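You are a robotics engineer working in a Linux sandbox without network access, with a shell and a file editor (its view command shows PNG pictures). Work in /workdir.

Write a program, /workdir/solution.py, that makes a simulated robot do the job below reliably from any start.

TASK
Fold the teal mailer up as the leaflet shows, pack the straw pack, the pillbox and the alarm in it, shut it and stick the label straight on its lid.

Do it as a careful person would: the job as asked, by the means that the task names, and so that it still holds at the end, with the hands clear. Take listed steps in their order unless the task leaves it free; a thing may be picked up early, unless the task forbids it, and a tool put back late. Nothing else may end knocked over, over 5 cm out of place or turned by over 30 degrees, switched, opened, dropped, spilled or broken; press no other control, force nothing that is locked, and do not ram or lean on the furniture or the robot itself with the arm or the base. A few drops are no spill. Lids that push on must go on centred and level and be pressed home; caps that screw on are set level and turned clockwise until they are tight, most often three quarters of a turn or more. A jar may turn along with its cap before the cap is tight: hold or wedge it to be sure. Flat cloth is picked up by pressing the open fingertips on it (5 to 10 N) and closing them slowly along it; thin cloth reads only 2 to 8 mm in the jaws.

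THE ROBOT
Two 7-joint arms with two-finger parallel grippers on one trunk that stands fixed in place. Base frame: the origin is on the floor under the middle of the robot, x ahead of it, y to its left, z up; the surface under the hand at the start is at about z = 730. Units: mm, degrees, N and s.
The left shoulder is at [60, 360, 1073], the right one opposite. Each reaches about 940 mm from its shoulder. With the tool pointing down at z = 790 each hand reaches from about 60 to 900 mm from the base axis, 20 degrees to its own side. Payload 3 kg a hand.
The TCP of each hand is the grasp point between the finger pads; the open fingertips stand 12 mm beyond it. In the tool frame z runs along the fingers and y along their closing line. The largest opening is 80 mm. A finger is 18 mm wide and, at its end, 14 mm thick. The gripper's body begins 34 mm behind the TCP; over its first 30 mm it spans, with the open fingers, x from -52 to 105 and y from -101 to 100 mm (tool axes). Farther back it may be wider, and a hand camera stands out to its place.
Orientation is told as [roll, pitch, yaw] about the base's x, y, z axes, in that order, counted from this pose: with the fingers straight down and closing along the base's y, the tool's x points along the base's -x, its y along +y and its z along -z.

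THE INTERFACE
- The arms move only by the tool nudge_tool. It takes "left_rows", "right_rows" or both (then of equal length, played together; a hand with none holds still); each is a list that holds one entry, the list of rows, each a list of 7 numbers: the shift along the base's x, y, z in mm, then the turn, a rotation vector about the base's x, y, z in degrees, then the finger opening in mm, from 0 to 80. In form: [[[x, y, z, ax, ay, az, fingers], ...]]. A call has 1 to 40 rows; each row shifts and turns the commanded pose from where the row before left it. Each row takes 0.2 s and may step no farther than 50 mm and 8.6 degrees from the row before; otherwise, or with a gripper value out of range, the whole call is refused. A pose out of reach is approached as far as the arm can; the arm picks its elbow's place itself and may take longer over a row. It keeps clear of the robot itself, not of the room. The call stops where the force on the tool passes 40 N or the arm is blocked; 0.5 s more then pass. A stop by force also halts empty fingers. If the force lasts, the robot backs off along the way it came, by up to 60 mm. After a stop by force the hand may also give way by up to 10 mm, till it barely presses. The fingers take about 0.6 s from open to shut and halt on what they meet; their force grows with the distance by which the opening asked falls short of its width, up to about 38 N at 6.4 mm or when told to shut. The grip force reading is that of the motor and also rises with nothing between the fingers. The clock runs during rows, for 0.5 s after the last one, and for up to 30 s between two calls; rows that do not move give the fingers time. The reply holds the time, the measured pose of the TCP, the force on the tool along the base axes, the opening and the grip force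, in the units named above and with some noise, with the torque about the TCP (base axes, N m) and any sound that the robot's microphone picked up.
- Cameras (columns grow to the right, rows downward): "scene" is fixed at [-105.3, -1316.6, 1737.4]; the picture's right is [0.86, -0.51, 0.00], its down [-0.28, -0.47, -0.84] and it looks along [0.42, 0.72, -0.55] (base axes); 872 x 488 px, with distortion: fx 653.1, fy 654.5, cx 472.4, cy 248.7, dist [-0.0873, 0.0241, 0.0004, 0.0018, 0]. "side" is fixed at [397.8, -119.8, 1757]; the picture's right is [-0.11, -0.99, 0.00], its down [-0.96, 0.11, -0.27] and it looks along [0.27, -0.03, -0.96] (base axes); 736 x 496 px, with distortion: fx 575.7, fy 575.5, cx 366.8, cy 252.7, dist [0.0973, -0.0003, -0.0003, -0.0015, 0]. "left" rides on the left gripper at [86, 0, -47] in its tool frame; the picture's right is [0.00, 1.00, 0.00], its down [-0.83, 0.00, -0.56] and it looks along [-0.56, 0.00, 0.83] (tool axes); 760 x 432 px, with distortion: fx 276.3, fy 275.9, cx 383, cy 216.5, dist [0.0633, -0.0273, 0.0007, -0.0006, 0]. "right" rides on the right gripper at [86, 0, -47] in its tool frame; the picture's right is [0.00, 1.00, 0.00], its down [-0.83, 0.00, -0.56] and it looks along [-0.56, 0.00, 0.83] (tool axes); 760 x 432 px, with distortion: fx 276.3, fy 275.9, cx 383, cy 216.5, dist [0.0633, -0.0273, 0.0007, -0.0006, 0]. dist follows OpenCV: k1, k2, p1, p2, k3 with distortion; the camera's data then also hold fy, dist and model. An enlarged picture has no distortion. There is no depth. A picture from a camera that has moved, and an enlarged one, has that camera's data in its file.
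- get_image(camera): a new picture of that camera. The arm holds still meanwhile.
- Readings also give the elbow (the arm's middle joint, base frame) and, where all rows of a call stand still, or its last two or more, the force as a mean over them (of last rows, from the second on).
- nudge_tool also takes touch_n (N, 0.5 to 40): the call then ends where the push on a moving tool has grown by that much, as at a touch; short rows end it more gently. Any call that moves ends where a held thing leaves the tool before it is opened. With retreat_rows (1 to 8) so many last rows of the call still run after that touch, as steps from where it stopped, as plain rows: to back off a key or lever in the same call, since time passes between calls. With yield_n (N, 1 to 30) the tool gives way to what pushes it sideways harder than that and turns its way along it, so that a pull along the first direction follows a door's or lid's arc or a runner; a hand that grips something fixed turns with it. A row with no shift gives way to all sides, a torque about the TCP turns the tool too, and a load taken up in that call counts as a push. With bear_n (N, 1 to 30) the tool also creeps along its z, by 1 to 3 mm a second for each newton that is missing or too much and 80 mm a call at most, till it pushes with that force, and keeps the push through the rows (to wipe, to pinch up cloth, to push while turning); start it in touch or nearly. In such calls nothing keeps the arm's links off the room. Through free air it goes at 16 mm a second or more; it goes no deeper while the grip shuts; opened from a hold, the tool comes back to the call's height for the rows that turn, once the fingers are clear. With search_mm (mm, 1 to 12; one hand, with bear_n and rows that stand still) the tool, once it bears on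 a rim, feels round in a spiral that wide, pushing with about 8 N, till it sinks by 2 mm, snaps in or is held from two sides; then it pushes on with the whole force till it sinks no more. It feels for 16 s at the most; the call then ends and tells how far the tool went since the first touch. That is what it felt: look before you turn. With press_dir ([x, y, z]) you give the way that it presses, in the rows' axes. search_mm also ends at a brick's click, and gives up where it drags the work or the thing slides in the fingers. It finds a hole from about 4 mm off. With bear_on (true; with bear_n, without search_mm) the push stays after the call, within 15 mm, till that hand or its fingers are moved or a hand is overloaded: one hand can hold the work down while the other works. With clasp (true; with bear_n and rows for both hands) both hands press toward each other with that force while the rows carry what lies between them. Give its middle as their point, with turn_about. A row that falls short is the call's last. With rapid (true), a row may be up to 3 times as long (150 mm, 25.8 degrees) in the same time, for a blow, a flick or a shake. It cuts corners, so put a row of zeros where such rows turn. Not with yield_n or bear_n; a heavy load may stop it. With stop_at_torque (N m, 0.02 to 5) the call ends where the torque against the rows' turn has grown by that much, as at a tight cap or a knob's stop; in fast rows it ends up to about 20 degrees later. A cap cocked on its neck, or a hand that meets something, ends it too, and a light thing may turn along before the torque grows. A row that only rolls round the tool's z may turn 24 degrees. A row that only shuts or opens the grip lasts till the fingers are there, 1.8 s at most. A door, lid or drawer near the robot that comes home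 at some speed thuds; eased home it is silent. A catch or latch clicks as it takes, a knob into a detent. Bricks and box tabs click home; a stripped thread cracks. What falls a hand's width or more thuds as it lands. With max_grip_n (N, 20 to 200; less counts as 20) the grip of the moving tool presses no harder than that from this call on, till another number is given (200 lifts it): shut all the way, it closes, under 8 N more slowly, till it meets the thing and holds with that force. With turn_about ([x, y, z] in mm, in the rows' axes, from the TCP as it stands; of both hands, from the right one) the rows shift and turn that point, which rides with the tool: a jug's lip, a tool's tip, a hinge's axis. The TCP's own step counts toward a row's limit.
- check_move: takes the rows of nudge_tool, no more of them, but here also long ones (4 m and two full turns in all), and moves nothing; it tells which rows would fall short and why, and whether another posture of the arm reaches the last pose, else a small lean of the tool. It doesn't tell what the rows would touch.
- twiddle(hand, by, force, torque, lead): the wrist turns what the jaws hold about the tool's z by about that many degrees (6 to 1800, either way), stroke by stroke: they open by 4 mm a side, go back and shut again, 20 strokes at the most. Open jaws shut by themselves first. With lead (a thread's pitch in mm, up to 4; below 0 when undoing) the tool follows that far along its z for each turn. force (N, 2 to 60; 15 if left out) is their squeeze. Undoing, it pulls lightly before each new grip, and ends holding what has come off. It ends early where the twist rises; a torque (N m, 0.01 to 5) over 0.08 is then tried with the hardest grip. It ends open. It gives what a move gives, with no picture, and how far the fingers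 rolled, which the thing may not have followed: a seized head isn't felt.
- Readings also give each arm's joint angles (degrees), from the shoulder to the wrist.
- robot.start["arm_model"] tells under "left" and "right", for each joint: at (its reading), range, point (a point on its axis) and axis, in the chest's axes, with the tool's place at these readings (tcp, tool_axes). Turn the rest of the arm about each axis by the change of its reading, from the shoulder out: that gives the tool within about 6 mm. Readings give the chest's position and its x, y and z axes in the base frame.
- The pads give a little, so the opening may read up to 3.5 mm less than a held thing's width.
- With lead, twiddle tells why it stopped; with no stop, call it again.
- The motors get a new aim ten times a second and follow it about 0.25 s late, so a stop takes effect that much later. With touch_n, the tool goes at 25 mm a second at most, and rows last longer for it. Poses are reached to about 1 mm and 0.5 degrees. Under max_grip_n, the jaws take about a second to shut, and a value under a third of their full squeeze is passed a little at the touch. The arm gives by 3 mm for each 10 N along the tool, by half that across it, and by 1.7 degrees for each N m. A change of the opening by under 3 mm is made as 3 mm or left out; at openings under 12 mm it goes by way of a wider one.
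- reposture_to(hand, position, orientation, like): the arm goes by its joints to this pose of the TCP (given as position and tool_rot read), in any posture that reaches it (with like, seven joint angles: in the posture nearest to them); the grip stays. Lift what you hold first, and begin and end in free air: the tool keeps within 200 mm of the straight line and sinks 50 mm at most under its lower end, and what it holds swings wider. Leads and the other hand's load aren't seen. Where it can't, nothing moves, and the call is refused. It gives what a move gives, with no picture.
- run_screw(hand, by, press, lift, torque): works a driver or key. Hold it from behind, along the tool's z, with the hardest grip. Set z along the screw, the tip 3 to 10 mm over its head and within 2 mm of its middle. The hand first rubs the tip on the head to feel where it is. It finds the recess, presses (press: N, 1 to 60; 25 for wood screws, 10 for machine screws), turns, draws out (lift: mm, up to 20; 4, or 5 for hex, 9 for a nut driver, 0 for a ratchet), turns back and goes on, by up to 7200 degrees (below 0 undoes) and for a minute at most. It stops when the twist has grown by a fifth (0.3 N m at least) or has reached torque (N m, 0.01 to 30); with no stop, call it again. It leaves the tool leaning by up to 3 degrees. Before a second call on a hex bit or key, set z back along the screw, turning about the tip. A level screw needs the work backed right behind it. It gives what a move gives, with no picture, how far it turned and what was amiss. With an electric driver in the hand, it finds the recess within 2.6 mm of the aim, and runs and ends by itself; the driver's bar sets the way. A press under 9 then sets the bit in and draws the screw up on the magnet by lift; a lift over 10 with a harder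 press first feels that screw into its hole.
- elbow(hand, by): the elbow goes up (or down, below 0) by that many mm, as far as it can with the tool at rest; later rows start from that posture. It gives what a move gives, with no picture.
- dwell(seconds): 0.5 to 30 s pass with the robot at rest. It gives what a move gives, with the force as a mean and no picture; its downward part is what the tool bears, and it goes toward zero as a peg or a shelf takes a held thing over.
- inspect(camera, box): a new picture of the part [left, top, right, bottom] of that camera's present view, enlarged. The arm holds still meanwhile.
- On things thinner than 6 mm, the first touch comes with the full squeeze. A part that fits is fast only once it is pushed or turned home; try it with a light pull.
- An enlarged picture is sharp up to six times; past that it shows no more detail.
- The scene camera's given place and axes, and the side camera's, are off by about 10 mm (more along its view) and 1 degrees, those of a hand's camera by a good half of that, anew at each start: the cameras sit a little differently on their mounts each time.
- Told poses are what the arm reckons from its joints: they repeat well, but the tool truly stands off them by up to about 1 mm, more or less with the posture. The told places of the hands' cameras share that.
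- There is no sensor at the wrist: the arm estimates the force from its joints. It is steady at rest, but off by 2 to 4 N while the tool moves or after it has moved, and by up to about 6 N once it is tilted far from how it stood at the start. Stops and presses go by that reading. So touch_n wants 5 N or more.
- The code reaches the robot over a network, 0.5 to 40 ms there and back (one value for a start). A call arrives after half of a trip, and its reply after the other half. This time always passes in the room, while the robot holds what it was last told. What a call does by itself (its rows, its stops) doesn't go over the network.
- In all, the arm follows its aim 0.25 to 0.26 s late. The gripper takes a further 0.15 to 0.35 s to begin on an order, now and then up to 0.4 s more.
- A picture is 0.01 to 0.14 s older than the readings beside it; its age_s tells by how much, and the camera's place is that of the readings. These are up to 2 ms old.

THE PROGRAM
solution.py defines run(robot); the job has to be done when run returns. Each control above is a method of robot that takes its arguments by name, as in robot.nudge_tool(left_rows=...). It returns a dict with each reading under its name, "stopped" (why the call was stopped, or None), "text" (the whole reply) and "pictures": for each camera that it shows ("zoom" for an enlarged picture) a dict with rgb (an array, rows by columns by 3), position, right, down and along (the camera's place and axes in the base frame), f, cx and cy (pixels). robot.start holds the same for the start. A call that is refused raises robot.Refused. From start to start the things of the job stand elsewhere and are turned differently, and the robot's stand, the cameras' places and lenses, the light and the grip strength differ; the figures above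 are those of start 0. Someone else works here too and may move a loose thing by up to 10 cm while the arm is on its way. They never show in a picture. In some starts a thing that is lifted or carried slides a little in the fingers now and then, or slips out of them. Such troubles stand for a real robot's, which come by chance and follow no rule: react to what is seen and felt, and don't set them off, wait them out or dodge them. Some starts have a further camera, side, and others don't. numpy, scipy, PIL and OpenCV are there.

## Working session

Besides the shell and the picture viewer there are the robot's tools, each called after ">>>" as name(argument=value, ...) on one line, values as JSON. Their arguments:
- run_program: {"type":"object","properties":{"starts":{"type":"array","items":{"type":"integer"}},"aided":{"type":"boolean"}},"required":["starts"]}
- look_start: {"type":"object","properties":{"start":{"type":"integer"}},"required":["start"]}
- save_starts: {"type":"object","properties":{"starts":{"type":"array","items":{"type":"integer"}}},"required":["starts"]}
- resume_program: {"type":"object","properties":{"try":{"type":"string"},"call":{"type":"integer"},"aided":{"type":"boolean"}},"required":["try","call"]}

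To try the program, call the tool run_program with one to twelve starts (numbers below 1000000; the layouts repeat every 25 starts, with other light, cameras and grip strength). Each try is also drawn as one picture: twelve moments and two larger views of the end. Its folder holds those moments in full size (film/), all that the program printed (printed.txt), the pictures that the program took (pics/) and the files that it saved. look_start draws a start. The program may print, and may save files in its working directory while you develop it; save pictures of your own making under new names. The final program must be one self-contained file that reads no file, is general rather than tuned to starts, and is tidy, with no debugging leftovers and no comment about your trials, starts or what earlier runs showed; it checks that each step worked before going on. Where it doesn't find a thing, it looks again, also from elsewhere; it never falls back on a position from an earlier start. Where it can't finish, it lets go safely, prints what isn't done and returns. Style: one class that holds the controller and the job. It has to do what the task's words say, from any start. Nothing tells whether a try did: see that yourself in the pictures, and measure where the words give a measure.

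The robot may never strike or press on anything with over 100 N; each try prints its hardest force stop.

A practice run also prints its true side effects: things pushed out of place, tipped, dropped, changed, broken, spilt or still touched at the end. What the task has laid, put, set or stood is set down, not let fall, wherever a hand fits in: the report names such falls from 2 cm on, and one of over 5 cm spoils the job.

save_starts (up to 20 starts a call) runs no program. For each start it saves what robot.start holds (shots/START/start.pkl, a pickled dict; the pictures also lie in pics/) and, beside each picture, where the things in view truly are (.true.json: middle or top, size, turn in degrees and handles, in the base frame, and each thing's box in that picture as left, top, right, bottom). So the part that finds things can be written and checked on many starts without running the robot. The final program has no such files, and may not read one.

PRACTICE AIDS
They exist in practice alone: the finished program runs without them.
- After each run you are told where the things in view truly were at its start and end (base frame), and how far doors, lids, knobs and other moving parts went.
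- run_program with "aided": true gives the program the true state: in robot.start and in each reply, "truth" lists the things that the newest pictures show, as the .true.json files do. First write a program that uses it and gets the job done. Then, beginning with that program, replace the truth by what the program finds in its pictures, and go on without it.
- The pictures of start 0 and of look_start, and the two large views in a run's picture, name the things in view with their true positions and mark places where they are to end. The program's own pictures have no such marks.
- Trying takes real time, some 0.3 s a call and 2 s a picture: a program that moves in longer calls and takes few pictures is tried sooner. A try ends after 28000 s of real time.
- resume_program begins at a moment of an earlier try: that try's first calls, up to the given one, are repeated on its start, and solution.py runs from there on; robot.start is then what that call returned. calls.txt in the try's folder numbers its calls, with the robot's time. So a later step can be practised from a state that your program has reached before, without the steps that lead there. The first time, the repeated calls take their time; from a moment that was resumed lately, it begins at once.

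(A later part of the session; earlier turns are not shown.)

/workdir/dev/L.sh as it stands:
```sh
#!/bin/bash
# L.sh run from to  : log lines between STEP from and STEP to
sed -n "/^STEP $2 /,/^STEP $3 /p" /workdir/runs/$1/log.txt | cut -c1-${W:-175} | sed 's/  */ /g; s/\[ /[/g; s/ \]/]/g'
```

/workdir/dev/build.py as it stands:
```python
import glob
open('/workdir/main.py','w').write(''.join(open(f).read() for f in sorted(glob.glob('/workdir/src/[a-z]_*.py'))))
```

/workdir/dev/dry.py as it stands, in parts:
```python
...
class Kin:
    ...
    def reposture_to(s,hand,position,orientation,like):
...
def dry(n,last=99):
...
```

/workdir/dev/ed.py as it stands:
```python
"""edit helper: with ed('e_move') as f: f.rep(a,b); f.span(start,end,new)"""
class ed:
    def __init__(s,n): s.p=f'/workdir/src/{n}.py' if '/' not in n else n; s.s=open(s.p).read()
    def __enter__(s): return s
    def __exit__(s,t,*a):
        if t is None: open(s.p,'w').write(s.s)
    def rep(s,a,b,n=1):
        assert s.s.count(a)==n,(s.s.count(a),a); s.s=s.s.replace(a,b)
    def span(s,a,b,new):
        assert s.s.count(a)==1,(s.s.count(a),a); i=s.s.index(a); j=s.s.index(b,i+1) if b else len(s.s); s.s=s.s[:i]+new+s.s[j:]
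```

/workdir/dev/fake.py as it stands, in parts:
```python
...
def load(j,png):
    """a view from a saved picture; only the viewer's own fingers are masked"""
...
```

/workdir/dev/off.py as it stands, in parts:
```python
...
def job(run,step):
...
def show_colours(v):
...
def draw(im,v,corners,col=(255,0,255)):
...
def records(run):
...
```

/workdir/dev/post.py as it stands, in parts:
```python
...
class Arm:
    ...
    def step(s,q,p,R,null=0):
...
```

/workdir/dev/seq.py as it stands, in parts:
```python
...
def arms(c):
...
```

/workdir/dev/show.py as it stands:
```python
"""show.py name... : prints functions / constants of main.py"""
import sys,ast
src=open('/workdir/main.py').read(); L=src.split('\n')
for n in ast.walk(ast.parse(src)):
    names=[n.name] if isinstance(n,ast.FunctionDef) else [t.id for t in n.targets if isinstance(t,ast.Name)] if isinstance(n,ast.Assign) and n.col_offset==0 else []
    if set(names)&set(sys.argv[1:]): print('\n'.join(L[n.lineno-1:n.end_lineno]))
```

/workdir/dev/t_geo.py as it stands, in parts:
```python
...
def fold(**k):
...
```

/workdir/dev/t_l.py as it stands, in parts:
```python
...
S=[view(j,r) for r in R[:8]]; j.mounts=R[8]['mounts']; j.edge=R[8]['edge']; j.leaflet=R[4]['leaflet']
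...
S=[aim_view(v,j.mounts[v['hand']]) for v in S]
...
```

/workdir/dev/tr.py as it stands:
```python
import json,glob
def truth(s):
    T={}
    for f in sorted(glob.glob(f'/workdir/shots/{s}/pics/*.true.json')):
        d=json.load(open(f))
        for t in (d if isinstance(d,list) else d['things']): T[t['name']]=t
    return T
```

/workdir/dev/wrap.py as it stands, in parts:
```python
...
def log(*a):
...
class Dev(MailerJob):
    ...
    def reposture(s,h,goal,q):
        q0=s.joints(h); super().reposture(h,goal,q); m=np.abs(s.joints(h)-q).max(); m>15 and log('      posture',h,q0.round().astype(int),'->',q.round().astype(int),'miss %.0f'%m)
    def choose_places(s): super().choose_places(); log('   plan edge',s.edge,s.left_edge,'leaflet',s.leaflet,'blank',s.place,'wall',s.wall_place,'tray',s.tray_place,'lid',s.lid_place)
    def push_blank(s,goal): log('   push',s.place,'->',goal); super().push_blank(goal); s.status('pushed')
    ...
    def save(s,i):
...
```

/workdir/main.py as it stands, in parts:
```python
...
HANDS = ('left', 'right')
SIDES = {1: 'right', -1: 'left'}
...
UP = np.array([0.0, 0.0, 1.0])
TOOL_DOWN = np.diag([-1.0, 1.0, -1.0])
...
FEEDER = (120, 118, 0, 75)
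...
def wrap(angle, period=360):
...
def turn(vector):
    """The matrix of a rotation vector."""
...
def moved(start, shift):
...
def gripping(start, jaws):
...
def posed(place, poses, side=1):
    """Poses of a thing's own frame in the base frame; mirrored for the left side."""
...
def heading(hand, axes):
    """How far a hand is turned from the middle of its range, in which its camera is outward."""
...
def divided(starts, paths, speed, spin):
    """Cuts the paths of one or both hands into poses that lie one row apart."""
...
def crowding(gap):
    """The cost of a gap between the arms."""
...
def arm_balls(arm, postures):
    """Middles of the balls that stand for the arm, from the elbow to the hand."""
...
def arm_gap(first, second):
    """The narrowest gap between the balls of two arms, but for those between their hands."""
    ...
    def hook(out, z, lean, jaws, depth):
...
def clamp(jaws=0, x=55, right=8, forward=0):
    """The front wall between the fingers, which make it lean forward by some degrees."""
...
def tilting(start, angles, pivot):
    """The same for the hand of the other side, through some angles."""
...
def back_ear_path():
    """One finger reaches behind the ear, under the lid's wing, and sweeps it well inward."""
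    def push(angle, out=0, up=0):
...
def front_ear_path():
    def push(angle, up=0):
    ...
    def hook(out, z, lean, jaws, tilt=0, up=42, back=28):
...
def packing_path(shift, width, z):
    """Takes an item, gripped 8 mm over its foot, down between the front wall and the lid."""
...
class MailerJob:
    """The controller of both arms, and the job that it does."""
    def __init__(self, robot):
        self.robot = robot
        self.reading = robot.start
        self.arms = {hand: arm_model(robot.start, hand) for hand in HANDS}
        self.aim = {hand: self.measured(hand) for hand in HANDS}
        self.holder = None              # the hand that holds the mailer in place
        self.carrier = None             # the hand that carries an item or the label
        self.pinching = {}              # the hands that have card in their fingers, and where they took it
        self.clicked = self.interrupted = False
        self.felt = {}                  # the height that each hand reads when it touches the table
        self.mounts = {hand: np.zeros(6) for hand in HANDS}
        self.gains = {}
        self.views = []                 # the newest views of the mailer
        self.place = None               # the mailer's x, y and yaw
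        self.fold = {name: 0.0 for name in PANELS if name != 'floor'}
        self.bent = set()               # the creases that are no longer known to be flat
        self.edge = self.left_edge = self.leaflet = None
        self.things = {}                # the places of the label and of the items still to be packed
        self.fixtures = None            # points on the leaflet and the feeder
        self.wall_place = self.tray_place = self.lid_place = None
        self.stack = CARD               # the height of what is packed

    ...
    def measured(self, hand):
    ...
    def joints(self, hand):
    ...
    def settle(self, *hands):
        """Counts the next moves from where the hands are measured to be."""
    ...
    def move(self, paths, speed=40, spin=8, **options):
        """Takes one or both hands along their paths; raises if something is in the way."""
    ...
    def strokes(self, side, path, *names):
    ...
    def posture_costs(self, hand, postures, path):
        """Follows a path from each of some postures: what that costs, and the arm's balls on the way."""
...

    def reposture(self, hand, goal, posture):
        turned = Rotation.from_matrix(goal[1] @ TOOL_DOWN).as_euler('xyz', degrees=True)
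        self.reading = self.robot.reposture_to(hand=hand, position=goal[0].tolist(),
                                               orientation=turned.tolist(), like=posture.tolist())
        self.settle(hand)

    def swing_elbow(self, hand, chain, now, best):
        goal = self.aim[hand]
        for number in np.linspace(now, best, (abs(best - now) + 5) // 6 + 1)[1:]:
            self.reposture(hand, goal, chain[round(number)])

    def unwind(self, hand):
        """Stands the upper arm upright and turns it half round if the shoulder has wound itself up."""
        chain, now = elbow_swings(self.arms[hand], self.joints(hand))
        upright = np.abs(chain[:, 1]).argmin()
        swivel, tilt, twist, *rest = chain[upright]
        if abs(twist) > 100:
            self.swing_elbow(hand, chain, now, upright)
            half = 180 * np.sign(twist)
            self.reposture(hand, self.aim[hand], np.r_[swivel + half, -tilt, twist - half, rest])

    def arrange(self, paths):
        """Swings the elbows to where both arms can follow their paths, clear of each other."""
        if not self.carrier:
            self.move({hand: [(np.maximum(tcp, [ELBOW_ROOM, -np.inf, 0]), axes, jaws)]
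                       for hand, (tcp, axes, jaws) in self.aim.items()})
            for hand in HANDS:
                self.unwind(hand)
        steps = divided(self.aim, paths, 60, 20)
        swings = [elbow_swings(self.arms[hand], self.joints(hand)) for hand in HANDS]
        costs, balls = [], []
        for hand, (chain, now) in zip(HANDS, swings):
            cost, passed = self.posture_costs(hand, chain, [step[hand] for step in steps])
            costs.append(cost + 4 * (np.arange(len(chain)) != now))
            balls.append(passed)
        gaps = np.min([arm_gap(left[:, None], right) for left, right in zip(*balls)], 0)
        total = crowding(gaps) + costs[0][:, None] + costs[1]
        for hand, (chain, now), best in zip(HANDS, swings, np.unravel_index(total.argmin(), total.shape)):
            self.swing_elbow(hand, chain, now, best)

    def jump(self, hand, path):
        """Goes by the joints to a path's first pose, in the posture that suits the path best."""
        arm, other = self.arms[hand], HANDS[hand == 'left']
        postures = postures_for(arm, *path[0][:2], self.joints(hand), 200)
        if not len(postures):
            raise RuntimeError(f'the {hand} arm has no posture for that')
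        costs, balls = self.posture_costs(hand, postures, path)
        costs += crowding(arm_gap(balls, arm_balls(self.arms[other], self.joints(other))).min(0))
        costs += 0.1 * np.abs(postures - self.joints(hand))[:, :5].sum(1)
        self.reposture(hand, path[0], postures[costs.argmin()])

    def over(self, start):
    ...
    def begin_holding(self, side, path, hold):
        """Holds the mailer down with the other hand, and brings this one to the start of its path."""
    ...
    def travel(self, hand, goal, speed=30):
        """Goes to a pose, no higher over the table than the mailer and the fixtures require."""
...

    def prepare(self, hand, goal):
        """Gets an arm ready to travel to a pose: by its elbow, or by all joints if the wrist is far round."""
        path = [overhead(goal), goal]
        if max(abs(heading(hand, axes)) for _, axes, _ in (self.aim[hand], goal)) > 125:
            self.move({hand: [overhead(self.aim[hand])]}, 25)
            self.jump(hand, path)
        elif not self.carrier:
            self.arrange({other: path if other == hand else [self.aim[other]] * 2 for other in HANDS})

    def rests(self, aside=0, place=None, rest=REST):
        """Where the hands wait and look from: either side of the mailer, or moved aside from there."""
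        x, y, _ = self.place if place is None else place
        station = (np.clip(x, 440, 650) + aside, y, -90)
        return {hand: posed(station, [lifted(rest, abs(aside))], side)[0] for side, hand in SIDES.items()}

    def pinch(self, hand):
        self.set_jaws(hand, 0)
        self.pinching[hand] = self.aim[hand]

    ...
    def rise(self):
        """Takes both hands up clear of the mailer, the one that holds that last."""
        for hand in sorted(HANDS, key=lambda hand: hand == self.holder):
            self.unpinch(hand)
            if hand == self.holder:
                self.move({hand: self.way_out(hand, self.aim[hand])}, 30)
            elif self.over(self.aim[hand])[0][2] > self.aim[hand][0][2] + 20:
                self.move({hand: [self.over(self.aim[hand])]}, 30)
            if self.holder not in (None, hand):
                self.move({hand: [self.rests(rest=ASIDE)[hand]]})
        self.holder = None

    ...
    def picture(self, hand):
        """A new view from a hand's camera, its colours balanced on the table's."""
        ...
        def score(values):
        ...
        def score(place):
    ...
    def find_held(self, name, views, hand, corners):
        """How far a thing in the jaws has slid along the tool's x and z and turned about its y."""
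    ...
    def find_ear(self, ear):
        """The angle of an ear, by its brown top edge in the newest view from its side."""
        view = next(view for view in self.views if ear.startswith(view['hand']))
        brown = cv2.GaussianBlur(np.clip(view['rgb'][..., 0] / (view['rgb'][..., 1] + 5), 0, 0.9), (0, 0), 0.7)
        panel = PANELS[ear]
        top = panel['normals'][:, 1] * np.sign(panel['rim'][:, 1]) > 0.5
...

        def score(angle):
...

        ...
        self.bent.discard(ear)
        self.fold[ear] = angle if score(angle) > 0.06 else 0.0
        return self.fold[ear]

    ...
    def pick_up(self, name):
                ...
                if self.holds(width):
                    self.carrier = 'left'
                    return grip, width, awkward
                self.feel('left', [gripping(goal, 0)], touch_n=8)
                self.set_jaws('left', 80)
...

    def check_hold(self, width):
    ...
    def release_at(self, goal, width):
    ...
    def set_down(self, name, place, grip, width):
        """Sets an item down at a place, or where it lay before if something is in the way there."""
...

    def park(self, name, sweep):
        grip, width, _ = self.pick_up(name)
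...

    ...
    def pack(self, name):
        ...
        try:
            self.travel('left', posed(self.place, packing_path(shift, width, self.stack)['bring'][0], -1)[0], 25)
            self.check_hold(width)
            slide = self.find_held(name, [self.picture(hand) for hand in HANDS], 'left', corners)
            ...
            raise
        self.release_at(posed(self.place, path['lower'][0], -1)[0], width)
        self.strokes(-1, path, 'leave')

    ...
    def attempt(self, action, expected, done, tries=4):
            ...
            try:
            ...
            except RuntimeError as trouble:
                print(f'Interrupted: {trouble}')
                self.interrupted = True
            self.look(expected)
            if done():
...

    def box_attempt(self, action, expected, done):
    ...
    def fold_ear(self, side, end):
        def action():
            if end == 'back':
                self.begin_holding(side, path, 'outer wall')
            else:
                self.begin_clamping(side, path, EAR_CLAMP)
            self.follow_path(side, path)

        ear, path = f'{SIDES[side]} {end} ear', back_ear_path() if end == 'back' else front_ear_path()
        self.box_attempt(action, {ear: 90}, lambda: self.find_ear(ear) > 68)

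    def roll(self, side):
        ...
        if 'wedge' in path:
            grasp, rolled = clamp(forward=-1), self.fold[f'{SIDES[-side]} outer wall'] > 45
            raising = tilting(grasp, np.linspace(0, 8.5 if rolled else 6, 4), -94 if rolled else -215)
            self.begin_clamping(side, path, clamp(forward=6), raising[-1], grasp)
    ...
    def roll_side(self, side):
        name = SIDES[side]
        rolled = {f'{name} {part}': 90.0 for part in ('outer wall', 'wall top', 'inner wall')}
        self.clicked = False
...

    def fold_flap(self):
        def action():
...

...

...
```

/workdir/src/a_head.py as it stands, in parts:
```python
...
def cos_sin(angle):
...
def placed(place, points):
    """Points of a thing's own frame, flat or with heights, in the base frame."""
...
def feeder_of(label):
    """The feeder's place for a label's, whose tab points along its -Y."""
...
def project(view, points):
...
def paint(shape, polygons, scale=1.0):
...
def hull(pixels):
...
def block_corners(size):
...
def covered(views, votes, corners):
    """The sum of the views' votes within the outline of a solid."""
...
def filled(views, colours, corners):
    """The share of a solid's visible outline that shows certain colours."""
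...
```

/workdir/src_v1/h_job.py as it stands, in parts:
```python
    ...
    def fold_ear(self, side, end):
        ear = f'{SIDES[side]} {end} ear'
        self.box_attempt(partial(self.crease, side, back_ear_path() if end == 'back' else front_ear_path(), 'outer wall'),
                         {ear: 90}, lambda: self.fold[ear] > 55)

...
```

View /tmp/h.png

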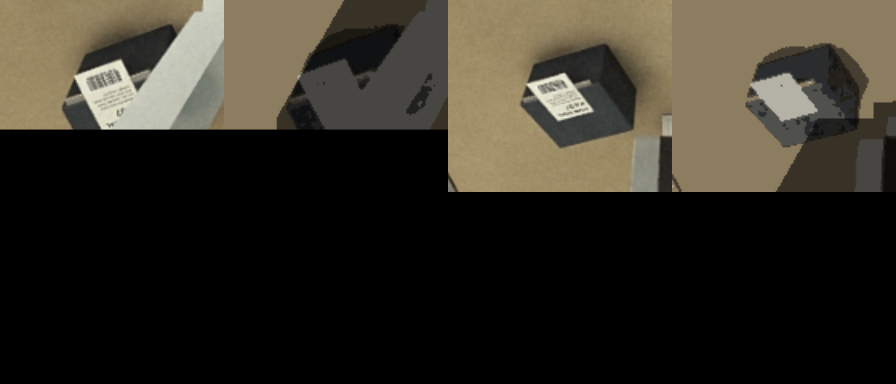

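```bash
cd /workdir/dev; export OMP_NUM_THREADS=1 OPENBLAS_NUM_THREADS=1
cat >> t_l.py <<'E'
C=placed(feeder_of(P),block_corners(FEEDER))
for v in S: print(v['hand'],round(covered([v],[v['free']],C)),round(filled([v],'grey black white',C),2),((C-v['eye'])@v['axes'][2]).min().round(), project(v,C).min(0),project(v,C).max(0))
E
python t_l.py; python show.py project overlap hull hide
```

```text
[(array([930.,  -8., -86.]), np.float64(420.0))] {'pillbox', 'alarm', 'label feeder', 'label', 'straw pack'}
[0.8, 0.85, 0.63, 0.85]
0.5136743272012665
left 5789 0.49 492.0 [ 38.8 359.9] [160.8 458.1]
right 182 0.02 489.0 [265.4 361.1] [358.4 465.9]
left 4749 0.52 565.0 [ 84.7 245. ] [194.5 316.4]
right 3462 0.73 565.0 [285.9 247.3] [362.5 317.1]
left 4137 0.38 536.0 [497.1 364.1] [576.  436.4]
right 0 0.0 11.0 [-5000. -5000.] [ -81.7 -297.3]
left 0 0.0 307.0 [788.  234.5] [994.5 355.8]
right 0 0.0 34.0 [  -88.2 -3834.1] [ 604.4 -436.6]
def project(view, points):
    seen = (points - view['eye']) @ view['axes'].T
    depth = np.maximum(seen[..., 2], 5)
    x, y = seen[..., 0] / depth, seen[..., 1] / depth
    k1, k2, p1, p2, k3 = view['dist']
    r2 = np.minimum(x * x + y * y, 3)
    gain = 1 + r2 * (k1 + r2 * (k2 + r2 * k3))
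    u = x * gain + 2 * p1 * x * y + p2 * (r2 + 2 * x * x)
    v = y * gain + p1 * (r2 + 2 * y * y) + 2 * p2 * x * y
    return np.clip(np.stack([u, v], -1) * view['focal'] + view['centre'], -5000, 5000)
def hull(pixels):
    return cv2.convexHull(pixels.astype(np.float32))[:, 0]
def hide(view, solids):
    """Marks what some convex solids cover in a view as not to be used."""
    outlines = [hull(project(view, solid)) for solid in solids
                if ((solid - view['eye']) @ view['axes'][2]).min() > 10]
    view['free'] = view['free'] * (1 - cv2.dilate(paint(view['free'].shape, outlines), np.ones((15, 15))))
def overlap(votes, polygons, scale=1.0):
    """The sum of a map of votes within the polygons."""
    return cv2.sumElems(votes * paint(votes.shape, polygons, scale))[0]
```

```bash
cd /workdir/dev; export OMP_NUM_THREADS=1 OPENBLAS_NUM_THREADS=1
cat >> t_l.py <<'E'
ims=[]
for v in (S[0],S[2],S[3],S[4]):
    c=project(v,C).mean(0).astype(int); cut=lambda im:np.pad(im,((400,400),(400,400),(0,0)))[c[1]+340:c[1]+460,c[0]+330:c[0]+470]
    ims+=[cv2.resize(cut(draw(x.astype(np.float32).copy(),v,C)),None,fx=1.5,fy=1.5) for x in (v['rgb'],show_colours(v))]
    m=paint(v['free'].shape,[hull(project(v,C))])*v['free']>0; names=np.array([n for n,_ in PALETTE])[v['colours'][m]]; print({n:int(k) for n,k in zip(*np.unique(names,return_counts=True))},np.median(v['rgb'][m],0))
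save('/tmp/h.png',ims,4); print(j.gains)
E
python t_l.py | tail -5
```

```text
{np.str_('black'): 1104, np.str_('grey'): 755, np.str_('table'): 2968, np.str_('white'): 962} [48.9 47.2 42.4]
{np.str_('black'): 643, np.str_('grey'): 1165, np.str_('table'): 2262, np.str_('white'): 679} [61.1 60.2 55.4]
{np.str_('black'): 983, np.str_('grey'): 833, np.str_('table'): 942, np.str_('white'): 704} [59.6 63.  60.1]
{np.str_('black'): 325, np.str_('grey'): 921, np.str_('table'): 2559, np.str_('white'): 332} [36.6 36.1 32. ]
{'left': array([0.9, 0.9, 0.9], dtype=float32), 'right': array([1. , 1.1, 1. ], dtype=float32)}
```

View /tmp/h.png

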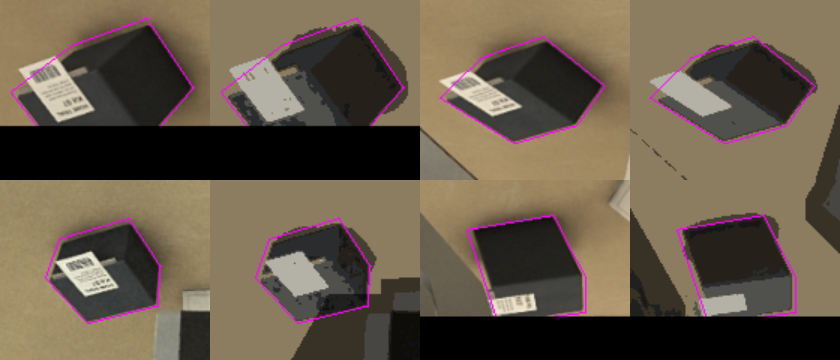

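```bash
cd /workdir/dev; export OMP_NUM_THREADS=1 OPENBLAS_NUM_THREADS=1
python - <<'E'
from ed import ed
with ed('a_head') as f:
    f.rep("""'black': (42, 44, 46)}
""","""'black': (42, 44, 46), 'shade': (38, 34, 26)}
LIGHTS = {'table': (1, 0.5), 'grey': (1,), 'white': (1,), 'shade': (1,)}
""")
    f.rep("for light in ((1,) if name in ('grey', 'white') else (1, 0.5, 0.27))]","for light in LIGHTS.get(name, (1, 0.5, 0.27))]")
    f.rep("'white', 'white', 'grey black')","'white', 'white', 'grey black shade')")
with ed('f_see') as f:
    f.span("        dark, turned = max(","\n    def find_held","""        dark, turned = max((filled(views, f'{surround} white',
                                   placed(feeder_of(place - [0, 0, turned]), block_corners(FEEDER))), turned)
                           for turned in (0, 180))
        return place - [0, 0, turned] if dark > 0.6 else None
""")
E
python build.py; python show.py divided joint_room elbow_swings; W=170 ./L.sh 078_start2 1 2 | grep -v "feel\|SHORT" | head -20; python -c "
import pickle
d=pickle.load(open('/workdir/runs/078_start2/state_01.pkl','rb')); print(d['arms']['left']['range'].T,d['arms']['right']['range'].T)"
```

```text
def divided(starts, paths, speed, spin):
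    """Cuts the paths of one or both hands into poses that lie one row apart."""
    steps, starts = [], dict(starts)
    for goals in zip(*paths.values()):
        legs = {}
        for hand, (tcp, axes, jaws) in zip(paths, goals):
            start, start_axes, _ = starts[hand]
            yaw = heading(hand, axes) - heading(hand, start_axes)
            yaw = yaw * UP * (abs(yaw) > 120)
            legs[hand] = tcp - start, yaw, turn_between(turn(yaw) @ start_axes, axes), jaws
        count = max(int(max(np.linalg.norm(shift) / speed, (abs(yaw[2]) + np.linalg.norm(rest)) / spin) + 0.999)
                    for shift, yaw, rest, _ in legs.values())
        for part in np.linspace(0, 1, max(count, 1) + 1)[1:]:
            steps.append({hand: (starts[hand][0] + part * shift,
                                 turn(part * rest) @ turn(part * yaw) @ starts[hand][1], jaws)
                          for hand, (shift, yaw, rest, jaws) in legs.items()})
        starts.update(steps[-1])
    return steps
def joint_room(arm, postures):
    return np.minimum(postures - arm['range'][:, 0], arm['range'][:, 1] - postures).min(-1)
def elbow_swings(arm, posture):
    """The chain of postures in which the tool stays where it is, and this one's number in it."""
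    _, _, tcp, spin = forward(arm, posture[None])
    chains = []
    for sign in (1, -1):
        now, way, chain = posture[None], sign * np.array([-1.0, 0, 1, 0, 0, 0, 0]), []
        for i in range(1, 61):
            points, axes, _, _ = forward(arm, now)
            free = np.linalg.svd(np.c_[np.cross(axes[0], tcp - points[0]) / 300, axes[0]].T)[2][-1]
            way = free * np.sign(free @ way)
            now = step_toward(arm, now + 4 * way, tcp[0], spin[0])
            if joint_room(arm, now)[0] < min(8, joint_room(arm, posture)):
                break
            if i % 3 == 0:
                chain.append(step_toward(arm, now, tcp[0], spin[0])[0])
        chains.append(chain)
    return np.array(chains[1][::-1] + [posture] + chains[0]), len(chains[1])
STEP 1 make room call 13 t 14.7
 plan edge 428.0 488.0 leaflet [958. -60. -103.] blank [550.2 -129.4 -90.4] wall [508. -120. -80.] tray [543. 0. -90.] lid [503. 60. -90.]
 look c16 t36 [550.4 -129. -90.3] err [0.5 0.1 -0.2] share 1.00 cpu 1
 find straw pack 1 [550.5 354.8 20.5] err [-0.5 -1.2 0.5]
 find straw pack 1 [587.8 308.5 21.] err [-0.2 0.5 0.]
 find straw pack 1 [608.8 281. 21.] err [-0.2 0. 1.]
 find straw pack 1 [608.2 280.5 20.5] err [-0.8 -0.5 0.5]
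 park straw pack [608.2 280.5 20.5] -> [688. 313. 90.]
 look c37 t70 [550.2 -128.8 -90.3] err [0.7 0.3 -0.2] share 0.99 cpu 1
 find alarm 1 [860. 6. 117.] err [-1. -2. 2.]
 find alarm 1 [860. 7. 114.] err [-1. -1. -1.]
 park alarm [860. 7. 114.] -> [598. 438. 0.]
FAILED make room Refused('it found no way there; nothing moved')
 SOUND call 50 heard: thud
END call 61 t 107.8 real 177
[[-164.  -99. -164.    6. -164.  -33. -209.]
 [ 164.   99.  164.  174.  164.  179.  119.]] [[-164.  -99. -164.    6. -164.  -33. -209.]
 [ 164.   99.  164.  174.  164.  179.  119.]]
```

```bash
cd /workdir/dev; export OMP_NUM_THREADS=1 OPENBLAS_NUM_THREADS=1
python - <<'E'
from off import *
R=records('078_start2'); j=job('078_start2',1)
for r in R[-5:]:
    j.reading=r['reading']; t,a,_=j.measured('left'); print(r['call'],t,round(heading('left',a)),a[:,2],j.joints('left'))
E
python show.py REST ASIDE overhead TRAVEL LOADED_BOXES; sed -n 1,50p dry.py | cut -c1-260 | grep -n "reposture" -A6 | head -30
```

```text
25 [608.7 280.4 789.5] -69 [-0.  0. -1.] [   1.3   29.6    6.3  124.9   -7.3   26.2 -145.7]
36 [550.7  43.8 990.9] 0 [-0.  -0.2 -1. ] [ 26.1   8.8   4.8 121.5  13.6  44.6 -68.6]
37 [550.7  43.8 990.9] 0 [-0.  -0.2 -1. ] [ 26.1   8.8   4.8 121.5  13.6  44.6 -68.6]
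41 [846.7  32.2 866.5] -154 [ 0.3 -0.6 -0.7] [14.  61.6  9.8 62.7 45.3 32.6 98.1]
43 [848.5  30.  787. ] -153 [ 0.3 -0.6 -0.7] [14.4 72.7 11.3 54.4 46.1 29.5 95.8]
TRAVEL = 250                    # fingertips at this height pass over the upright lid
def overhead(start, height=TRAVEL):
    return max(start, tip_at(start, height), key=lambda step: step[0][2])
LOADED_BOXES = np.vstack([HAND_BOXES, [((-85, -22, -8), (85, 22, TIP + 10))]])
REST = pose((170, 0, TRAVEL), tool(0, 12, 0), 80)
ASIDE = moved(REST, (55, 0, 0))
48:    def reposture_to(s,hand,position,orientation,like):
49-        s.q[hand]=np.array(like); s.cmd[hand]=s.pose(hand)[:2]; s.t+=3; s.low('posture',0); s.check(); return s.reply()
50-GRID=np.indices((3,5,3)).reshape(3,-1).T/[2,4,2]
```

```bash
cd /workdir/dev; export OMP_NUM_THREADS=1 OPENBLAS_NUM_THREADS=1
python - <<'E'
from ed import ed
with ed('b_arm') as f:
    f.rep("yaw = yaw * UP * (abs(yaw) > 120)","yaw = yaw * UP * (120 < abs(yaw) < 300)")
    f.rep("def overhead(start",'''def rolled(start, angle):
    """A pose turned about the tool's own axis."""
    return start[0], start[1] @ turn([0, 0, angle]), start[2]


def overhead(start''')
with ed('e_move') as f:
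    f.rep("""        self.carrier = None             # the hand that carries an item or the label
""","""        self.carrier = None             # the hand that carries an item or the label
        self.load = None                # the item that was picked up last: name, grip and width
""")
    f.span("    def reposture(self","    def unwind(self",'''    def reposture(self, hand, goal, posture):
        """Goes to a pose by the joints; tells whether the arm found a way."""
        turned = Rotation.from_matrix(goal[1] @ TOOL_DOWN).as_euler('xyz', degrees=True)
        try:
            self.reading = self.robot.reposture_to(hand=hand, position=goal[0].tolist(),
                                                   orientation=turned.tolist(), like=posture.tolist())
        except self.robot.Refused:
            return False
        self.settle(hand)
        return True

    def swing_elbow(self, hand, chain, now, best):
        goal, numbers = self.aim[hand], np.linspace(now, best, (abs(best - now) + 5) // 6 + 1)[1:]
        return all(self.reposture(hand, goal, chain[round(number)]) for number in numbers)

    def unwind_wrist(self, hand):
        """Turns a hand back that has been turned more than half round from the middle of its range."""
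        turned = heading(hand, self.aim[hand][1])
        twist = self.joints(hand)[6] - self.arms[hand]['range'][6].mean()
        if abs(turned) > 100 and turned * twist < 0:
            above = overhead(self.aim[hand])
            self.move({hand: [above, rolled(above, 100 * np.sign(twist))]}, 25)

''')
    f.rep("    def unwind(self, hand):","    def unwind_shoulder(self, hand):")
    f.rep("self.unwind(hand)","self.unwind_shoulder(hand)")
    f.rep("""        if abs(twist) > 100:
            self.swing_elbow(hand, chain, now, upright)
""","""        if abs(twist) > 100 and self.swing_elbow(hand, chain, now, upright):
""")
    f.rep("""        if not len(postures):
            raise RuntimeError(f'the {hand} arm has no posture for that')
        costs, balls = self.posture_costs(hand, postures, path)
        costs += crowding(arm_gap(balls, arm_balls(self.arms[other], self.joints(other))).min(0))
        costs += 0.1 * np.abs(postures - self.joints(hand))[:, :5].sum(1)
        self.reposture(hand, path[0], postures[costs.argmin()])
""","""        if len(postures):
            costs, balls = self.posture_costs(hand, postures, path)
            costs += crowding(arm_gap(balls, arm_balls(self.arms[other], self.joints(other))).min(0))
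            costs += 0.1 * np.abs(postures - self.joints(hand))[:, :5].sum(1)
            if any(self.reposture(hand, path[0], posture) for posture in postures[costs.argsort()[:24:4]]):
                return
        raise RuntimeError(f'the {hand} arm finds no way there')
""")
    f.span("    def prepare(self","    def rests(self",'''    def prepare(self, hand, goal):
        """Gets an arm ready to travel to a pose: places its elbow, and winds its wrist if that is far round."""
        def cost(way):
            passed = [step[hand] for step in divided(self.aim, {hand: way + [goal]}, 60, 20)]
            return self.posture_costs(hand, self.joints(hand)[None], passed)[0][0]

        self.unwind_wrist(hand)
        way = [overhead(goal)]
        if abs(heading(hand, goal[1])) > 110:
            way = min(([overhead(self.aim[hand])] + [rolled(way[0], angle * sign) for angle in (150, 75, 0)]
                       for sign in (1, -1)), key=cost)
        if not self.carrier:
            self.arrange({other: way + [goal] if other == hand else [self.aim[other]] * (len(way) + 1)
                          for other in HANDS})
        if len(way) > 1:
            self.move({hand: [gripping(step, self.aim[hand][2]) for step in way]}, 25)

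''')
    f.rep("""            if self.holder not in (None, hand):
""","""            self.unwind_wrist(hand)
            if self.holder not in (None, hand):
""")
with ed('h_job') as f:
    f.rep("""                    self.carrier = 'left'
                    return grip, width, awkward
""","""                    self.carrier, self.load = 'left', (name, grip, width)
                    return grip, width, awkward
""")
    f.span("        try:\n            self.travel('left', posed(self.place, packing_path","        self.release_at(posed(self.place, path['lower']","""        self.unwind_wrist('left')
        self.travel('left', posed(self.place, packing_path(shift, width, self.stack)['bring'][0], -1)[0], 25)
        self.check_hold(width)
        slide = self.find_held(name, [self.picture(hand) for hand in HANDS], 'left', corners)
        slid = slide[0] if slide is not None and abs(slide[0]) > 7 else 0
        path = packing_path(shift - slid, width, self.stack)
        self.strokes(-1, path, 'approach')
""")
    f.rep("""    def park(self, name, sweep):""","""    def put_back(self):
        \"\"\"Sets an item that is still in the hand down where it was taken from.\"\"\"
        if self.carrier == 'left':
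            name, grip, width = self.load
            with suppress(RuntimeError):
                self.check_hold(width)
                self.set_down(name, self.things[name], grip, width)
            self.carrier = None

    def park(self, name, sweep):""")
    f.rep("""                print(f'Interrupted: {trouble}')
""","""                print(f'Interrupted: {trouble}')
                self.put_back()
""")
    f.rep("""        self.carrier = None
        try:
            if self.place is not None:
""","""        try:
            self.put_back()
            self.carrier = None
            if self.place is not None:
""")
    f.rep("""            grasp, rolled = clamp(forward=-1), self.fold[f'{SIDES[-side]} outer wall'] > 45
            raising = tilting(grasp, np.linspace(0, 8.5 if rolled else 6, 4), -94 if rolled else -215)""","""            grasp, second = clamp(forward=-1), self.fold[f'{SIDES[-side]} outer wall'] > 45
            raising = tilting(grasp, np.linspace(0, 8.5 if second else 6, 4), -94 if second else -215)""")
    f.span("        rolled = {f'{name} {part}'","    def fold_flap","""        done = {f'{name} {part}': 90.0 for part in ('outer wall', 'wall top', 'inner wall')}
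        self.clicked = False
        self.box_attempt(partial(self.roll, side), done,
                         lambda: self.clicked and self.fold[f'{name} outer wall'] > 78)
        done.update({f'{name} front ear': 90.0, f'{name} back ear': 90.0})
        self.fold.update(done)
        self.bent -= set(done)

""")
with ed('/workdir/dev/wrap.py') as f:
    f.rep("q0=s.joints(h); super().reposture(h,goal,q);","q0=s.joints(h); ok=super().reposture(h,goal,q); ok or log('      REFUSED posture',h,q0,q);")
    f.rep("'miss %.0f'%m)\n","'miss %.0f'%m); return ok\n")
E
python build.py; grep -n "rolled\b" ../main.py | cut -c1-140; W=150 ./L.sh 078_start5 2 3 | sed -n 8,20p;  W=150 ./L.sh 078_start5 4 5 | sed -n 4,12p; python show.py front_wall_path back_ear_path HOLDS
```

```text
433:def rolled(start, angle):
1169:            self.move({hand: [above, rolled(above, 100 * np.sign(twist))]}, 25)
1269:            way = min(([overhead(self.aim[hand])] + [rolled(way[0], angle * sign) for angle in (150, 75, 0)]
 pushed c46 l[-153 74 3] e[0 0 0] F[-1 -2 -1] g0/23 r[153 -74 3] e[0 -1 0] F[0 1 1] g0/15 [-0. 6.8 1.2] 
 look c51 t107 [455.1 0.4 -88.5] err [0.5 1.8 -0.2] share 0.95 cpu 1
 feel c56 r F[0 -1 7] [0.4 1.5 -0.1] 
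 bear c57 r F[4 -7 25] [0.4 1.5 -0.1] 
 approach c59 l[-57 -89 20] e[1 -1 -1] F[-1 -3 0] g80/0 r F[3 -6 25] [0.2 1.9 -0.3] 
 touch c60 l[-57 -74 6] e[1 -1 -1] F[-1 -3 0] g80/0 r F[3 -6 25] [0.2 2.1 -0.3] 
 lift c61 l[-57 -13 54] e[1 -1 -1] F[0 -2 0] g80/0 r F[0 -2 25] [-0.9 5.4 -1.1] 
 bend c62 l[-56 6 27] e[2 -1 -1] F[0 -2 0] g30/0 r F[0 -2 25] [-0.9 5.4 -1.1] 
 leave c64 l[-56 -53 101] e[2 -2 -1] F[-2 -1 0] g30/0 r F[0 -2 24] [-0.9 5.4 -1.1] 
 look c69 t159 [458.8 1.7 -89.4] err [0.7 1.7 -0.3] share 0.94 *fw 4/4 cpu 1
 feel c79 r F[2 -1 7] [0.3 1.7 -0.2] 
 bear c80 r F[6 -6 24] [0.3 1.7 -0.2] 
 approach c82 l[-59 -88 20] e[-1 -1 -1] F[1 -1 0] g80/0 r F[6 -6 24] [0.2 1.7 -0.3] 
 feel c140 l F[0 -4 4] [1. 1.4 -0.2] lfe -6 lbe -11 
 bear c141 l F[0 -8 18] [1. 1.4 -0.2] lfe -6 lbe -11 
 approach c143 l F[-4 -7 21] r[132 36 31] e[5 3 1] F[11 7 3] g73/4 [-0.8 -0.1 -1.1] rbe -42 lbe -11 lfe -6 rlw -7 
 bend c144 l F[-5 -3 19] r[36 33 35] e[0 -1 -1] F[-1 -1 0] g34/0 [-5. -13.1 -6.2] bw 73 lfe -6 lbe -11 rbe -21 fw 92 
 leave c146 l F[-3 -2 20] r[70 17 104] e[-1 -1 -1] F[1 0 1] g34/0 [-5. -13.1 -6.2] lfe -6 lbe -11 rbe -21 bw 73 
 look c152 t384 [524. 67.3 -95.6] err [1.1 2.2 -0.4] share 0.81 fw 85/85 bw 73/73 l -6/-6 rfe 0/-6 *rbe -21/-21 lfe 0/-6 lbe 0/-11 cpu 1
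 ear right back ear 0.0 -20.8
 feel c160 r F[1 0 7] [1.1 2.2 0.] rfe -6 rbe -21 
 bear c161 r F[3 -4 20] [1.1 2.2 0.] rfe -6 rbe -21 
HOLDS = {'beside the floor': (resting_on((100, 21, CARD), tool(90, 21, 90), 80), 24),
         'outer wall': (resting_on((147, 0, CARD), tool(0, 20, 0), 50), 20),
         'top of the front wall': (pose((55, -57, 63.5), leaning(-15, 0), 0, (0, 95, -34)), 19),
         'top of the side wall': (pose((86.5, -15, 65.2), tool(0), 0, (-52, 0, -45)), 20)}
def front_wall_path():
    """One pad hooks the wall where it overhangs the table, raises it and bends it well over."""
    def hook(out, z, lean, jaws, depth):
        return pose((58, -51.5 - out, z), tool(0, lean, -90), jaws, (0, jaws / 2, TIP - depth))

    def swung(angle):
        cos, sin = cos_sin(angle)
        length, depth = (62.5, np.interp(angle, [30, 90], [6, 12])) if angle <= 90 else (50, 0)
        return hook(length * cos + HALF * sin - np.interp(angle, [0, 15, 40, 80], [2, 4, 3, 0]),
                    HALF + length * sin - HALF * cos, np.interp(angle, [50, 90], [18, 5]),
                    np.interp(angle, [90, 135], [80, 30]), depth)

    return dict(approach=([hook(76, 60, 18, 80, 6), hook(76, 14, 18, 80, 6)], 25, 8),
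                touch=([hook(71, 0, 18, 80, 6), hook(61.5, 0, 18, 80, 6)], 2, 8),
                lift=([swung(angle) for angle in (4, 8, 14, 20, 30, 40, 50, 60, 70, 80, 90)], 3, 8),
                bend=([swung(angle) for angle in (105, 120, 135, 145, 151)], 4, 8),
                leave=([hook(out, z, 5, 30, 0) for out, z in ((-25, 48), (15, 50), (15, 100))], 10, 8))
def back_ear_path():
    """One finger reaches behind the ear, under the lid's wing, and sweeps it well inward."""
    def push(angle, out=0, up=0):
        yaw, lean, z, jaws = (np.interp(angle, (-16, 15, 50, 90, 125, 155), values) for values in (
            (0, 0, -30, -70, -90, -90), (37, 30, 25, 25, 26, 30), (30, 30, 33, 35, 35, 36), (80, 64, 34, 34, 34, 34)))
        return ear_push(1, angle, 38 + out, z + up, tool(yaw, lean, yaw), jaws, (-1,), 14)

    return dict(approach=([moved(push(0, out, up), (0, 14, 0)) for out, up in ((55, 50), (30, 5), (3, 0))], 20, 8),
                bend=([push(angle) for angle in EAR_BENDS], 6, 5),
                leave=([push(140, -6), push(118, -12), push(104, -14, 6), push(104, -14, 70)], 10, 8))
```

```bash
cd /workdir/dev; export OMP_NUM_THREADS=1 OPENBLAS_NUM_THREADS=1
cat > stat.py <<'E'
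"""stat.py RUNPREFIX.. : tries per step (from approach/bend lines), stops and final errors"""
import sys,glob,re
for p in sorted(q for a in sys.argv[1:] for q in glob.glob('/workdir/runs/%s*/log.txt'%a)):
    L=open(p).read(); out=[]; errs=re.findall(r'look c\d+ t\d+ \[.*?\] err \[(.*?)\]',L)
    for blk in re.split(r'^STEP ',L,flags=re.M)[1:]:
        n=int(blk.split()[0]); keys=re.findall(r'look .*',blk); star=[k for k in keys if '*' in k]
        extra=[re.findall(r'\*(\w+) ',k)[0] for k in star]
        tag=''
        if len(star)>1: tag+='%s'%','.join(extra)
        if 'INTERR' in blk: tag+=' I%d'%blk.count('INTERR')
        if 'passed its limit' in blk: tag+=' F%d'%blk.count('passed its limit')
        if 'SHORT' in blk: tag+=' S%d'%blk.count('SHORT')
        if 'blocked' in blk: tag+=' B%d'%blk.count('blocked')
        if 'REFUSED' in blk: tag+=' R'
        if 'GAP' in blk: tag+=' GAP'
        if 'FAILED' in blk: tag+=' FAILED'
        if blk.count('   push ')>2: tag+=' push%d'%blk.count('   push ')
        if tag: out.append('%d:%s'%(n,tag.strip()))
    import numpy as np
    E=np.array([[float(x) for x in e.split()] for e in errs]) if errs else np.zeros((1,3))
    print(p.split('/')[-2],'err',np.median(E,0).round(1),' | '.join(out))
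E
mv stat.py tally.py; python tally.py 077 078; python show.py EAR_BENDS front_ear_path ear_push EAR_CLAMP
```

```text
077_start1 err [0.6 0.3 0. ] 5:bw,rfe | 7:bw,lfe
077_start12 err [ 0.6 -0.2 -0.1] 2:fw,fw I5 | 5:bw,rfe | 7:bw,lfe
077_start16 err [ 0.3 -0.3  0.2] 2:fw,fw,fw I2 F4 push18 | 5:bw,rfe | 7:bw,lfe | 17:l,l,l,l I4 F8 FAILED
077_start23 err [-1.6 -0.1 -0.2] 1:I4 FAILED
077_start6 err [ 0.3 -0.4 -0.2] 5:bw,rfe | 7:bw,lfe
077_start7 err [-0.   0.3 -0.1] 5:bw,rfe | 7:bw,lfe | 15:I1
078_start0 err [0.  0.2 0.2] 5:bw,rfe | 7:bw,lfe
078_start10 err [0. 0. 0.] 0:FAILED
078_start2 err [ 0.6  0.2 -0.2] 1:S8 FAILED
078_start23 err [-1.2 -0.8 -0. ] 1:I1 | 5:bw,rfe | 7:bw,lfe
078_start3 err [-0.1  0.5  0.1] 5:bw,rfe | 7:bw,lfe
078_start4 err [ 0.1  0.6 -0.1] 5:bw,rfe | 7:bw,lfe
078_start5 err [ 0.8  1.4 -0.2] 2:fw,fw | 4:rbe,bw,rbe,rbe | 5:bw,rfe | 7:bw,lfe
078_start9 err [-0.   0.4 -0.2] 5:bw,rfe | 7:bw,lfe
EAR_CLAMP = clamp(0, 66, 12, 6)
def ear_push(end, angle, length, z, axes, jaws, fingers, height):
    """The pose in which fingers touch the ear at the front (end -1) or back (1) from outside."""
    cos, sin = cos_sin(angle)
    along, inward = np.array([cos, -end * sin, 0]), np.array([-sin, -end * cos, 0])
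    corners = np.array([(side * (9 + up / 24), finger * (jaws / 2 + out * (14 + up / 3)), TIP - up)
                        for side in (1, -1) for finger in fingers for out in (0, 1) for up in (0, height)])
    lead = corners @ axes.T @ inward
    weights = np.exp(lead - lead.max())
    tcp = [90, end * 52.5, 0] + length * along - HALF * inward - axes @ (weights @ corners / weights.sum())
    tcp[2] += z - min((tcp + axes @ [0, finger * (jaws / 2 + 7), TIP])[2] for finger in fingers)
    return tcp, axes, jaws
EAR_BENDS = (0, 15, 32, 50, 70, 90, 108, 125, 140, 155, 165)
def front_ear_path():
    def push(angle, up=0):
        right, forward, length, z = (np.interp(angle, (0, 45, 90, 130, 155), values) for values in (
            (8, 20, 21, 15, 12), (14, 12, 6, 6, 6), (41, 41, 37, 33, 35), (26, 28, 29, 28, 27)))
        return ear_push(-1, angle, length, z + up, leaning(right, forward), 0, (1, -1), 18)

    return dict(approach=([push(-36, 70), push(-36)], 20, 8),
                bend=([push(angle) for angle in EAR_BENDS], 6, 5),
                leave=([push(angle) for angle in (140, 115, 90, 70)] + [push(70, 70)], 10, 8))
```

```bash
cd /workdir/dev; export OMP_NUM_THREADS=1 OPENBLAS_NUM_THREADS=1
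python - <<'E'
from ed import ed
with ed('c_paths') as f:
    f.rep("[0, 15, 40, 80], [2, 4, 3, 0]","[0, 15, 40, 80], [3.2, 4.4, 3, 0]")
    f.rep("hook(61.5, 0, 18, 80, 6)","hook(59.5, 0, 18, 80, 6)")
    f.rep("def back_ear_path():","def back_ear_path(wall=84, ear=0):")
    f.rep("""    return dict(approach=([moved(push(0, out, up), (0, 14, 0)) for""","""    behind = 8 + 0.55 * (90 - wall) - 45 * cos_sin(min(ear, -12))[1]
    return dict(approach=([moved(push(0, out, up), (0, behind, 0)) for""")
with ed('f_see') as f:
    f.rep("angle if score(angle) > 0.06 else 0.0","angle if score(angle) > 0.06 else min(self.fold[ear], 0.0)")
with ed('h_job') as f:
    f.rep("""            if end == 'back':
                self.begin_holding(side, path, 'outer wall')
            else:
""","""            if end == 'back':
                path = back_ear_path(self.fold['back wall'], self.fold[ear])
                self.begin_holding(side, path, 'outer wall')
            else:
                path = front_ear_path()
""")
    f.rep("""        ear, path = f'{SIDES[side]} {end} ear', back_ear_path() if end == 'back' else front_ear_path()
""","""        ear = f'{SIDES[side]} {end} ear'
""")
with ed('/workdir/dev/dry.py') as f:
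    pass
E
python build.py; (timeout 280 python dry.py 2:2 5:2 14:2 > /tmp/d1.txt 2>&1 &) ; timeout 280 python dry.py 10:2 11:2 8:2 > /tmp/d2.txt 2>&1; sleep 8; cut -c1-200 /tmp/d1.txt /tmp/d2.txt | head -70; python t_f.py 078_start10 2>&1 | tail -3
```

```text
2 edge 428 wall [ 508 -120  -80] tray [543   0 -90] lid [503  60 -90] t 71 real 27
   1 make room: room l -31 | park straw [598 386  90]; grip alarm 48; park alarm [688 311 270]
5 edge 384 wall [454   0 -90] tray [540  60 -90] lid [480   0 -90] t 34 real 23
   1 make room:  | grip straw 20; park straw [614 538  90]
14 edge 430 wall [ 510 -140  -80] tray [605 -40 -90] lid [505  60 -90] t 50 real 24
   1 make room:  | park straw [660 361 270]; park alarm [510 311 270]
10 edge 432 wall [512   0 -80] tray [547 -20 -90] lid [507  60 -90] t 53 real 30
   1 make room:  | park straw [692 411  90]; grip pillb 24; park pillb [602 436  90]
11 edge 432 wall [512 -20 -80] tray [547   0 -90] lid [507  60 -90] t 30 real 21
   1 make room:  | park pillb [602 385  90]
8 edge 432 wall [512 -20 -80] tray [547   0 -90] lid [507  60 -90] t 10 real 17

    d=pickle.load(open('/workdir/runs/%s/state_%02d.pkl'%(run,step),'rb')); j=MailerJob.__new__(MailerJob); j.__dict__.update(d); j.robot=Fake(); j.run_name=run; return j
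                  ~~~~^^^^^^^^^^^^^^^^^^^^^^^^^^^^^^^^^^^^^^^^^^^^^^^^^^^
FileNotFoundError: [Errno 2] No such file or directory: '/workdir/runs/078_start10/state_01.pkl'
```

```bash
cd /workdir/dev; export OMP_NUM_THREADS=1 OPENBLAS_NUM_THREADS=1
sed -n '52,200p' dry.py | cut -c1-220 | tail -32
```

```text
    def find_thing(s,n,v,about=None): return s.things[n]
    def find_ear(s,ear):
        if 'back' in ear: s.fold['back wall']=68
        return 90
    def find_held(s,*a): return np.zeros(3)
    def holds(s,w): return True
    def touch_table(s,*h): s.felt={k:0 for k in HANDS}
    def pick_up(s,n):
        s.target=n; r=super().pick_up(n)
        if r[2]>0: s.notes.append('grip %s %d'%(n[:5],r[2]))
        return r
    def set_down(s,n,p,*a): s.notes.append('park %s %s'%(n[:5],p)); super().set_down(n,p,*a)
    def push_blank(s,g): super().push_blank(g); s.notes.append('push %s'%s.place)
    def packed(s,n): s.stack+=16; del s.things[n]; return True
    def label_place(s): return np.zeros(3)
    def attempt(s,action,*a):
        def act():
            try: action()
            except RuntimeError as e: s.notes.append('ERR '+str(e)); raise
        super().attempt(act,*a)
def dry(n,last=99):
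    k=Kin(n); j=Dry(k); j.n=n; k.job=j; j.notes=[]; t0=time.time(); out=[]
    for i,(what,f) in enumerate(j.steps()[:last]):
        k.worst={}
        try: f()
        except RuntimeError as e: out.append(f'   {i} FAILED {e} {j.notes}'); break
        bad=['%s %.0f'%(a,v) for a,v in k.worst.items() if v<LIM[a.split()[0]]]
        if bad or j.notes: out.append(f'   {i} {what[:22]}: '+', '.join(bad)+' | '+'; '.join(j.notes))
        j.notes=[]
    print(n,'edge',j.edge,'wall',j.wall_place,'tray',j.tray_place,'lid',j.lid_place,'t %.0f'%k.t,'real %.0f'%(time.time()-t0)); print('\n'.join(out),flush=True); return j
if __name__=='__main__':
    for n in sys.argv[1:]: dry(*map(int,n.split(':')))
```

```bash
cd /workdir/dev; export OMP_NUM_THREADS=1 OPENBLAS_NUM_THREADS=1
cat > t_w.py <<'E'
import dry,traceback; from dry import *
om=MailerJob.move
def move(s,paths,*a,**k):
    om(s,paths,*a,**k)
    if 'left' in paths and getattr(s,'target','')=='alarm': t,ax,_=s.aim['left']; print(traceback.extract_stack()[-2].name,t.round(),round(heading('left',ax)),ax[:,2].round(1),s.joints('left').round())
MailerJob.move=move
dry.dry(2,2)
E
python t_w.py | head -24
```

```text
Traceback (most recent call last):
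  File "/workdir/dev/t_w.py", line 7, in <module>
    dry.dry(2,2)
    ^^^^^^^
AttributeError: 'function' object has no attribute 'dry'
```

```bash
cd /workdir/dev; export OMP_NUM_THREADS=1 OPENBLAS_NUM_THREADS=1
sed -i 's/^dry.dry(2,2)/dry(2,2)/' t_w.py; python t_w.py | head -24
```

```text
arrange [600.  44. 992.] 0 [-0. -0. -1.] [ 26.  15.   2. 112.  14.  48. -70.]
prepare [850.  32. 992.] -155 [ 0. -1. -1.] [ -18.   98.  105.   61.  -85.   59. -209.]
travel [850.  32. 867.] -155 [ 0. -1. -1.] [ -17.  107.  101.   58.  -87.   51. -214.]
travel [850.  32. 787.] -155 [ 0. -1. -1.] [ -13.  112.  101.   50.  -87.   46. -221.]
pick_up [850.  32. 769.] -155 [ 0. -1. -1.] [ -11.  113.  101.   47.  -86.   45. -223.]
set_jaws [850.  32. 747.] -155 [ 0. -1. -1.] [  -8.  115.  102.   42.  -84.   44. -227.]
travel [688. 284. 779.] 0 [ 0.  1. -1.] [ -35.  113.   96.   94. -144.  131.  -47.]
set_jaws [688. 284. 747.] 0 [ 0.  1. -1.] [ -35.  115.   94.   92. -145.  128.  -46.]
shift [688. 284. 807.] 0 [ 0.  1. -1.] [ -35.  112.   98.   95. -142.  134.  -48.]
rest [550.  44. 992.] 0 [ 0. -0. -1.] [ -20.  130.  133.  117. -114.  128.  -19.]
2 edge 428 wall [ 508 -120  -80] tray [543   0 -90] lid [503  60 -90] t 71 real 26
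   1 make room: room l -31 | park straw [598 386  90]; grip alarm 48; park alarm [688 311 270]
```

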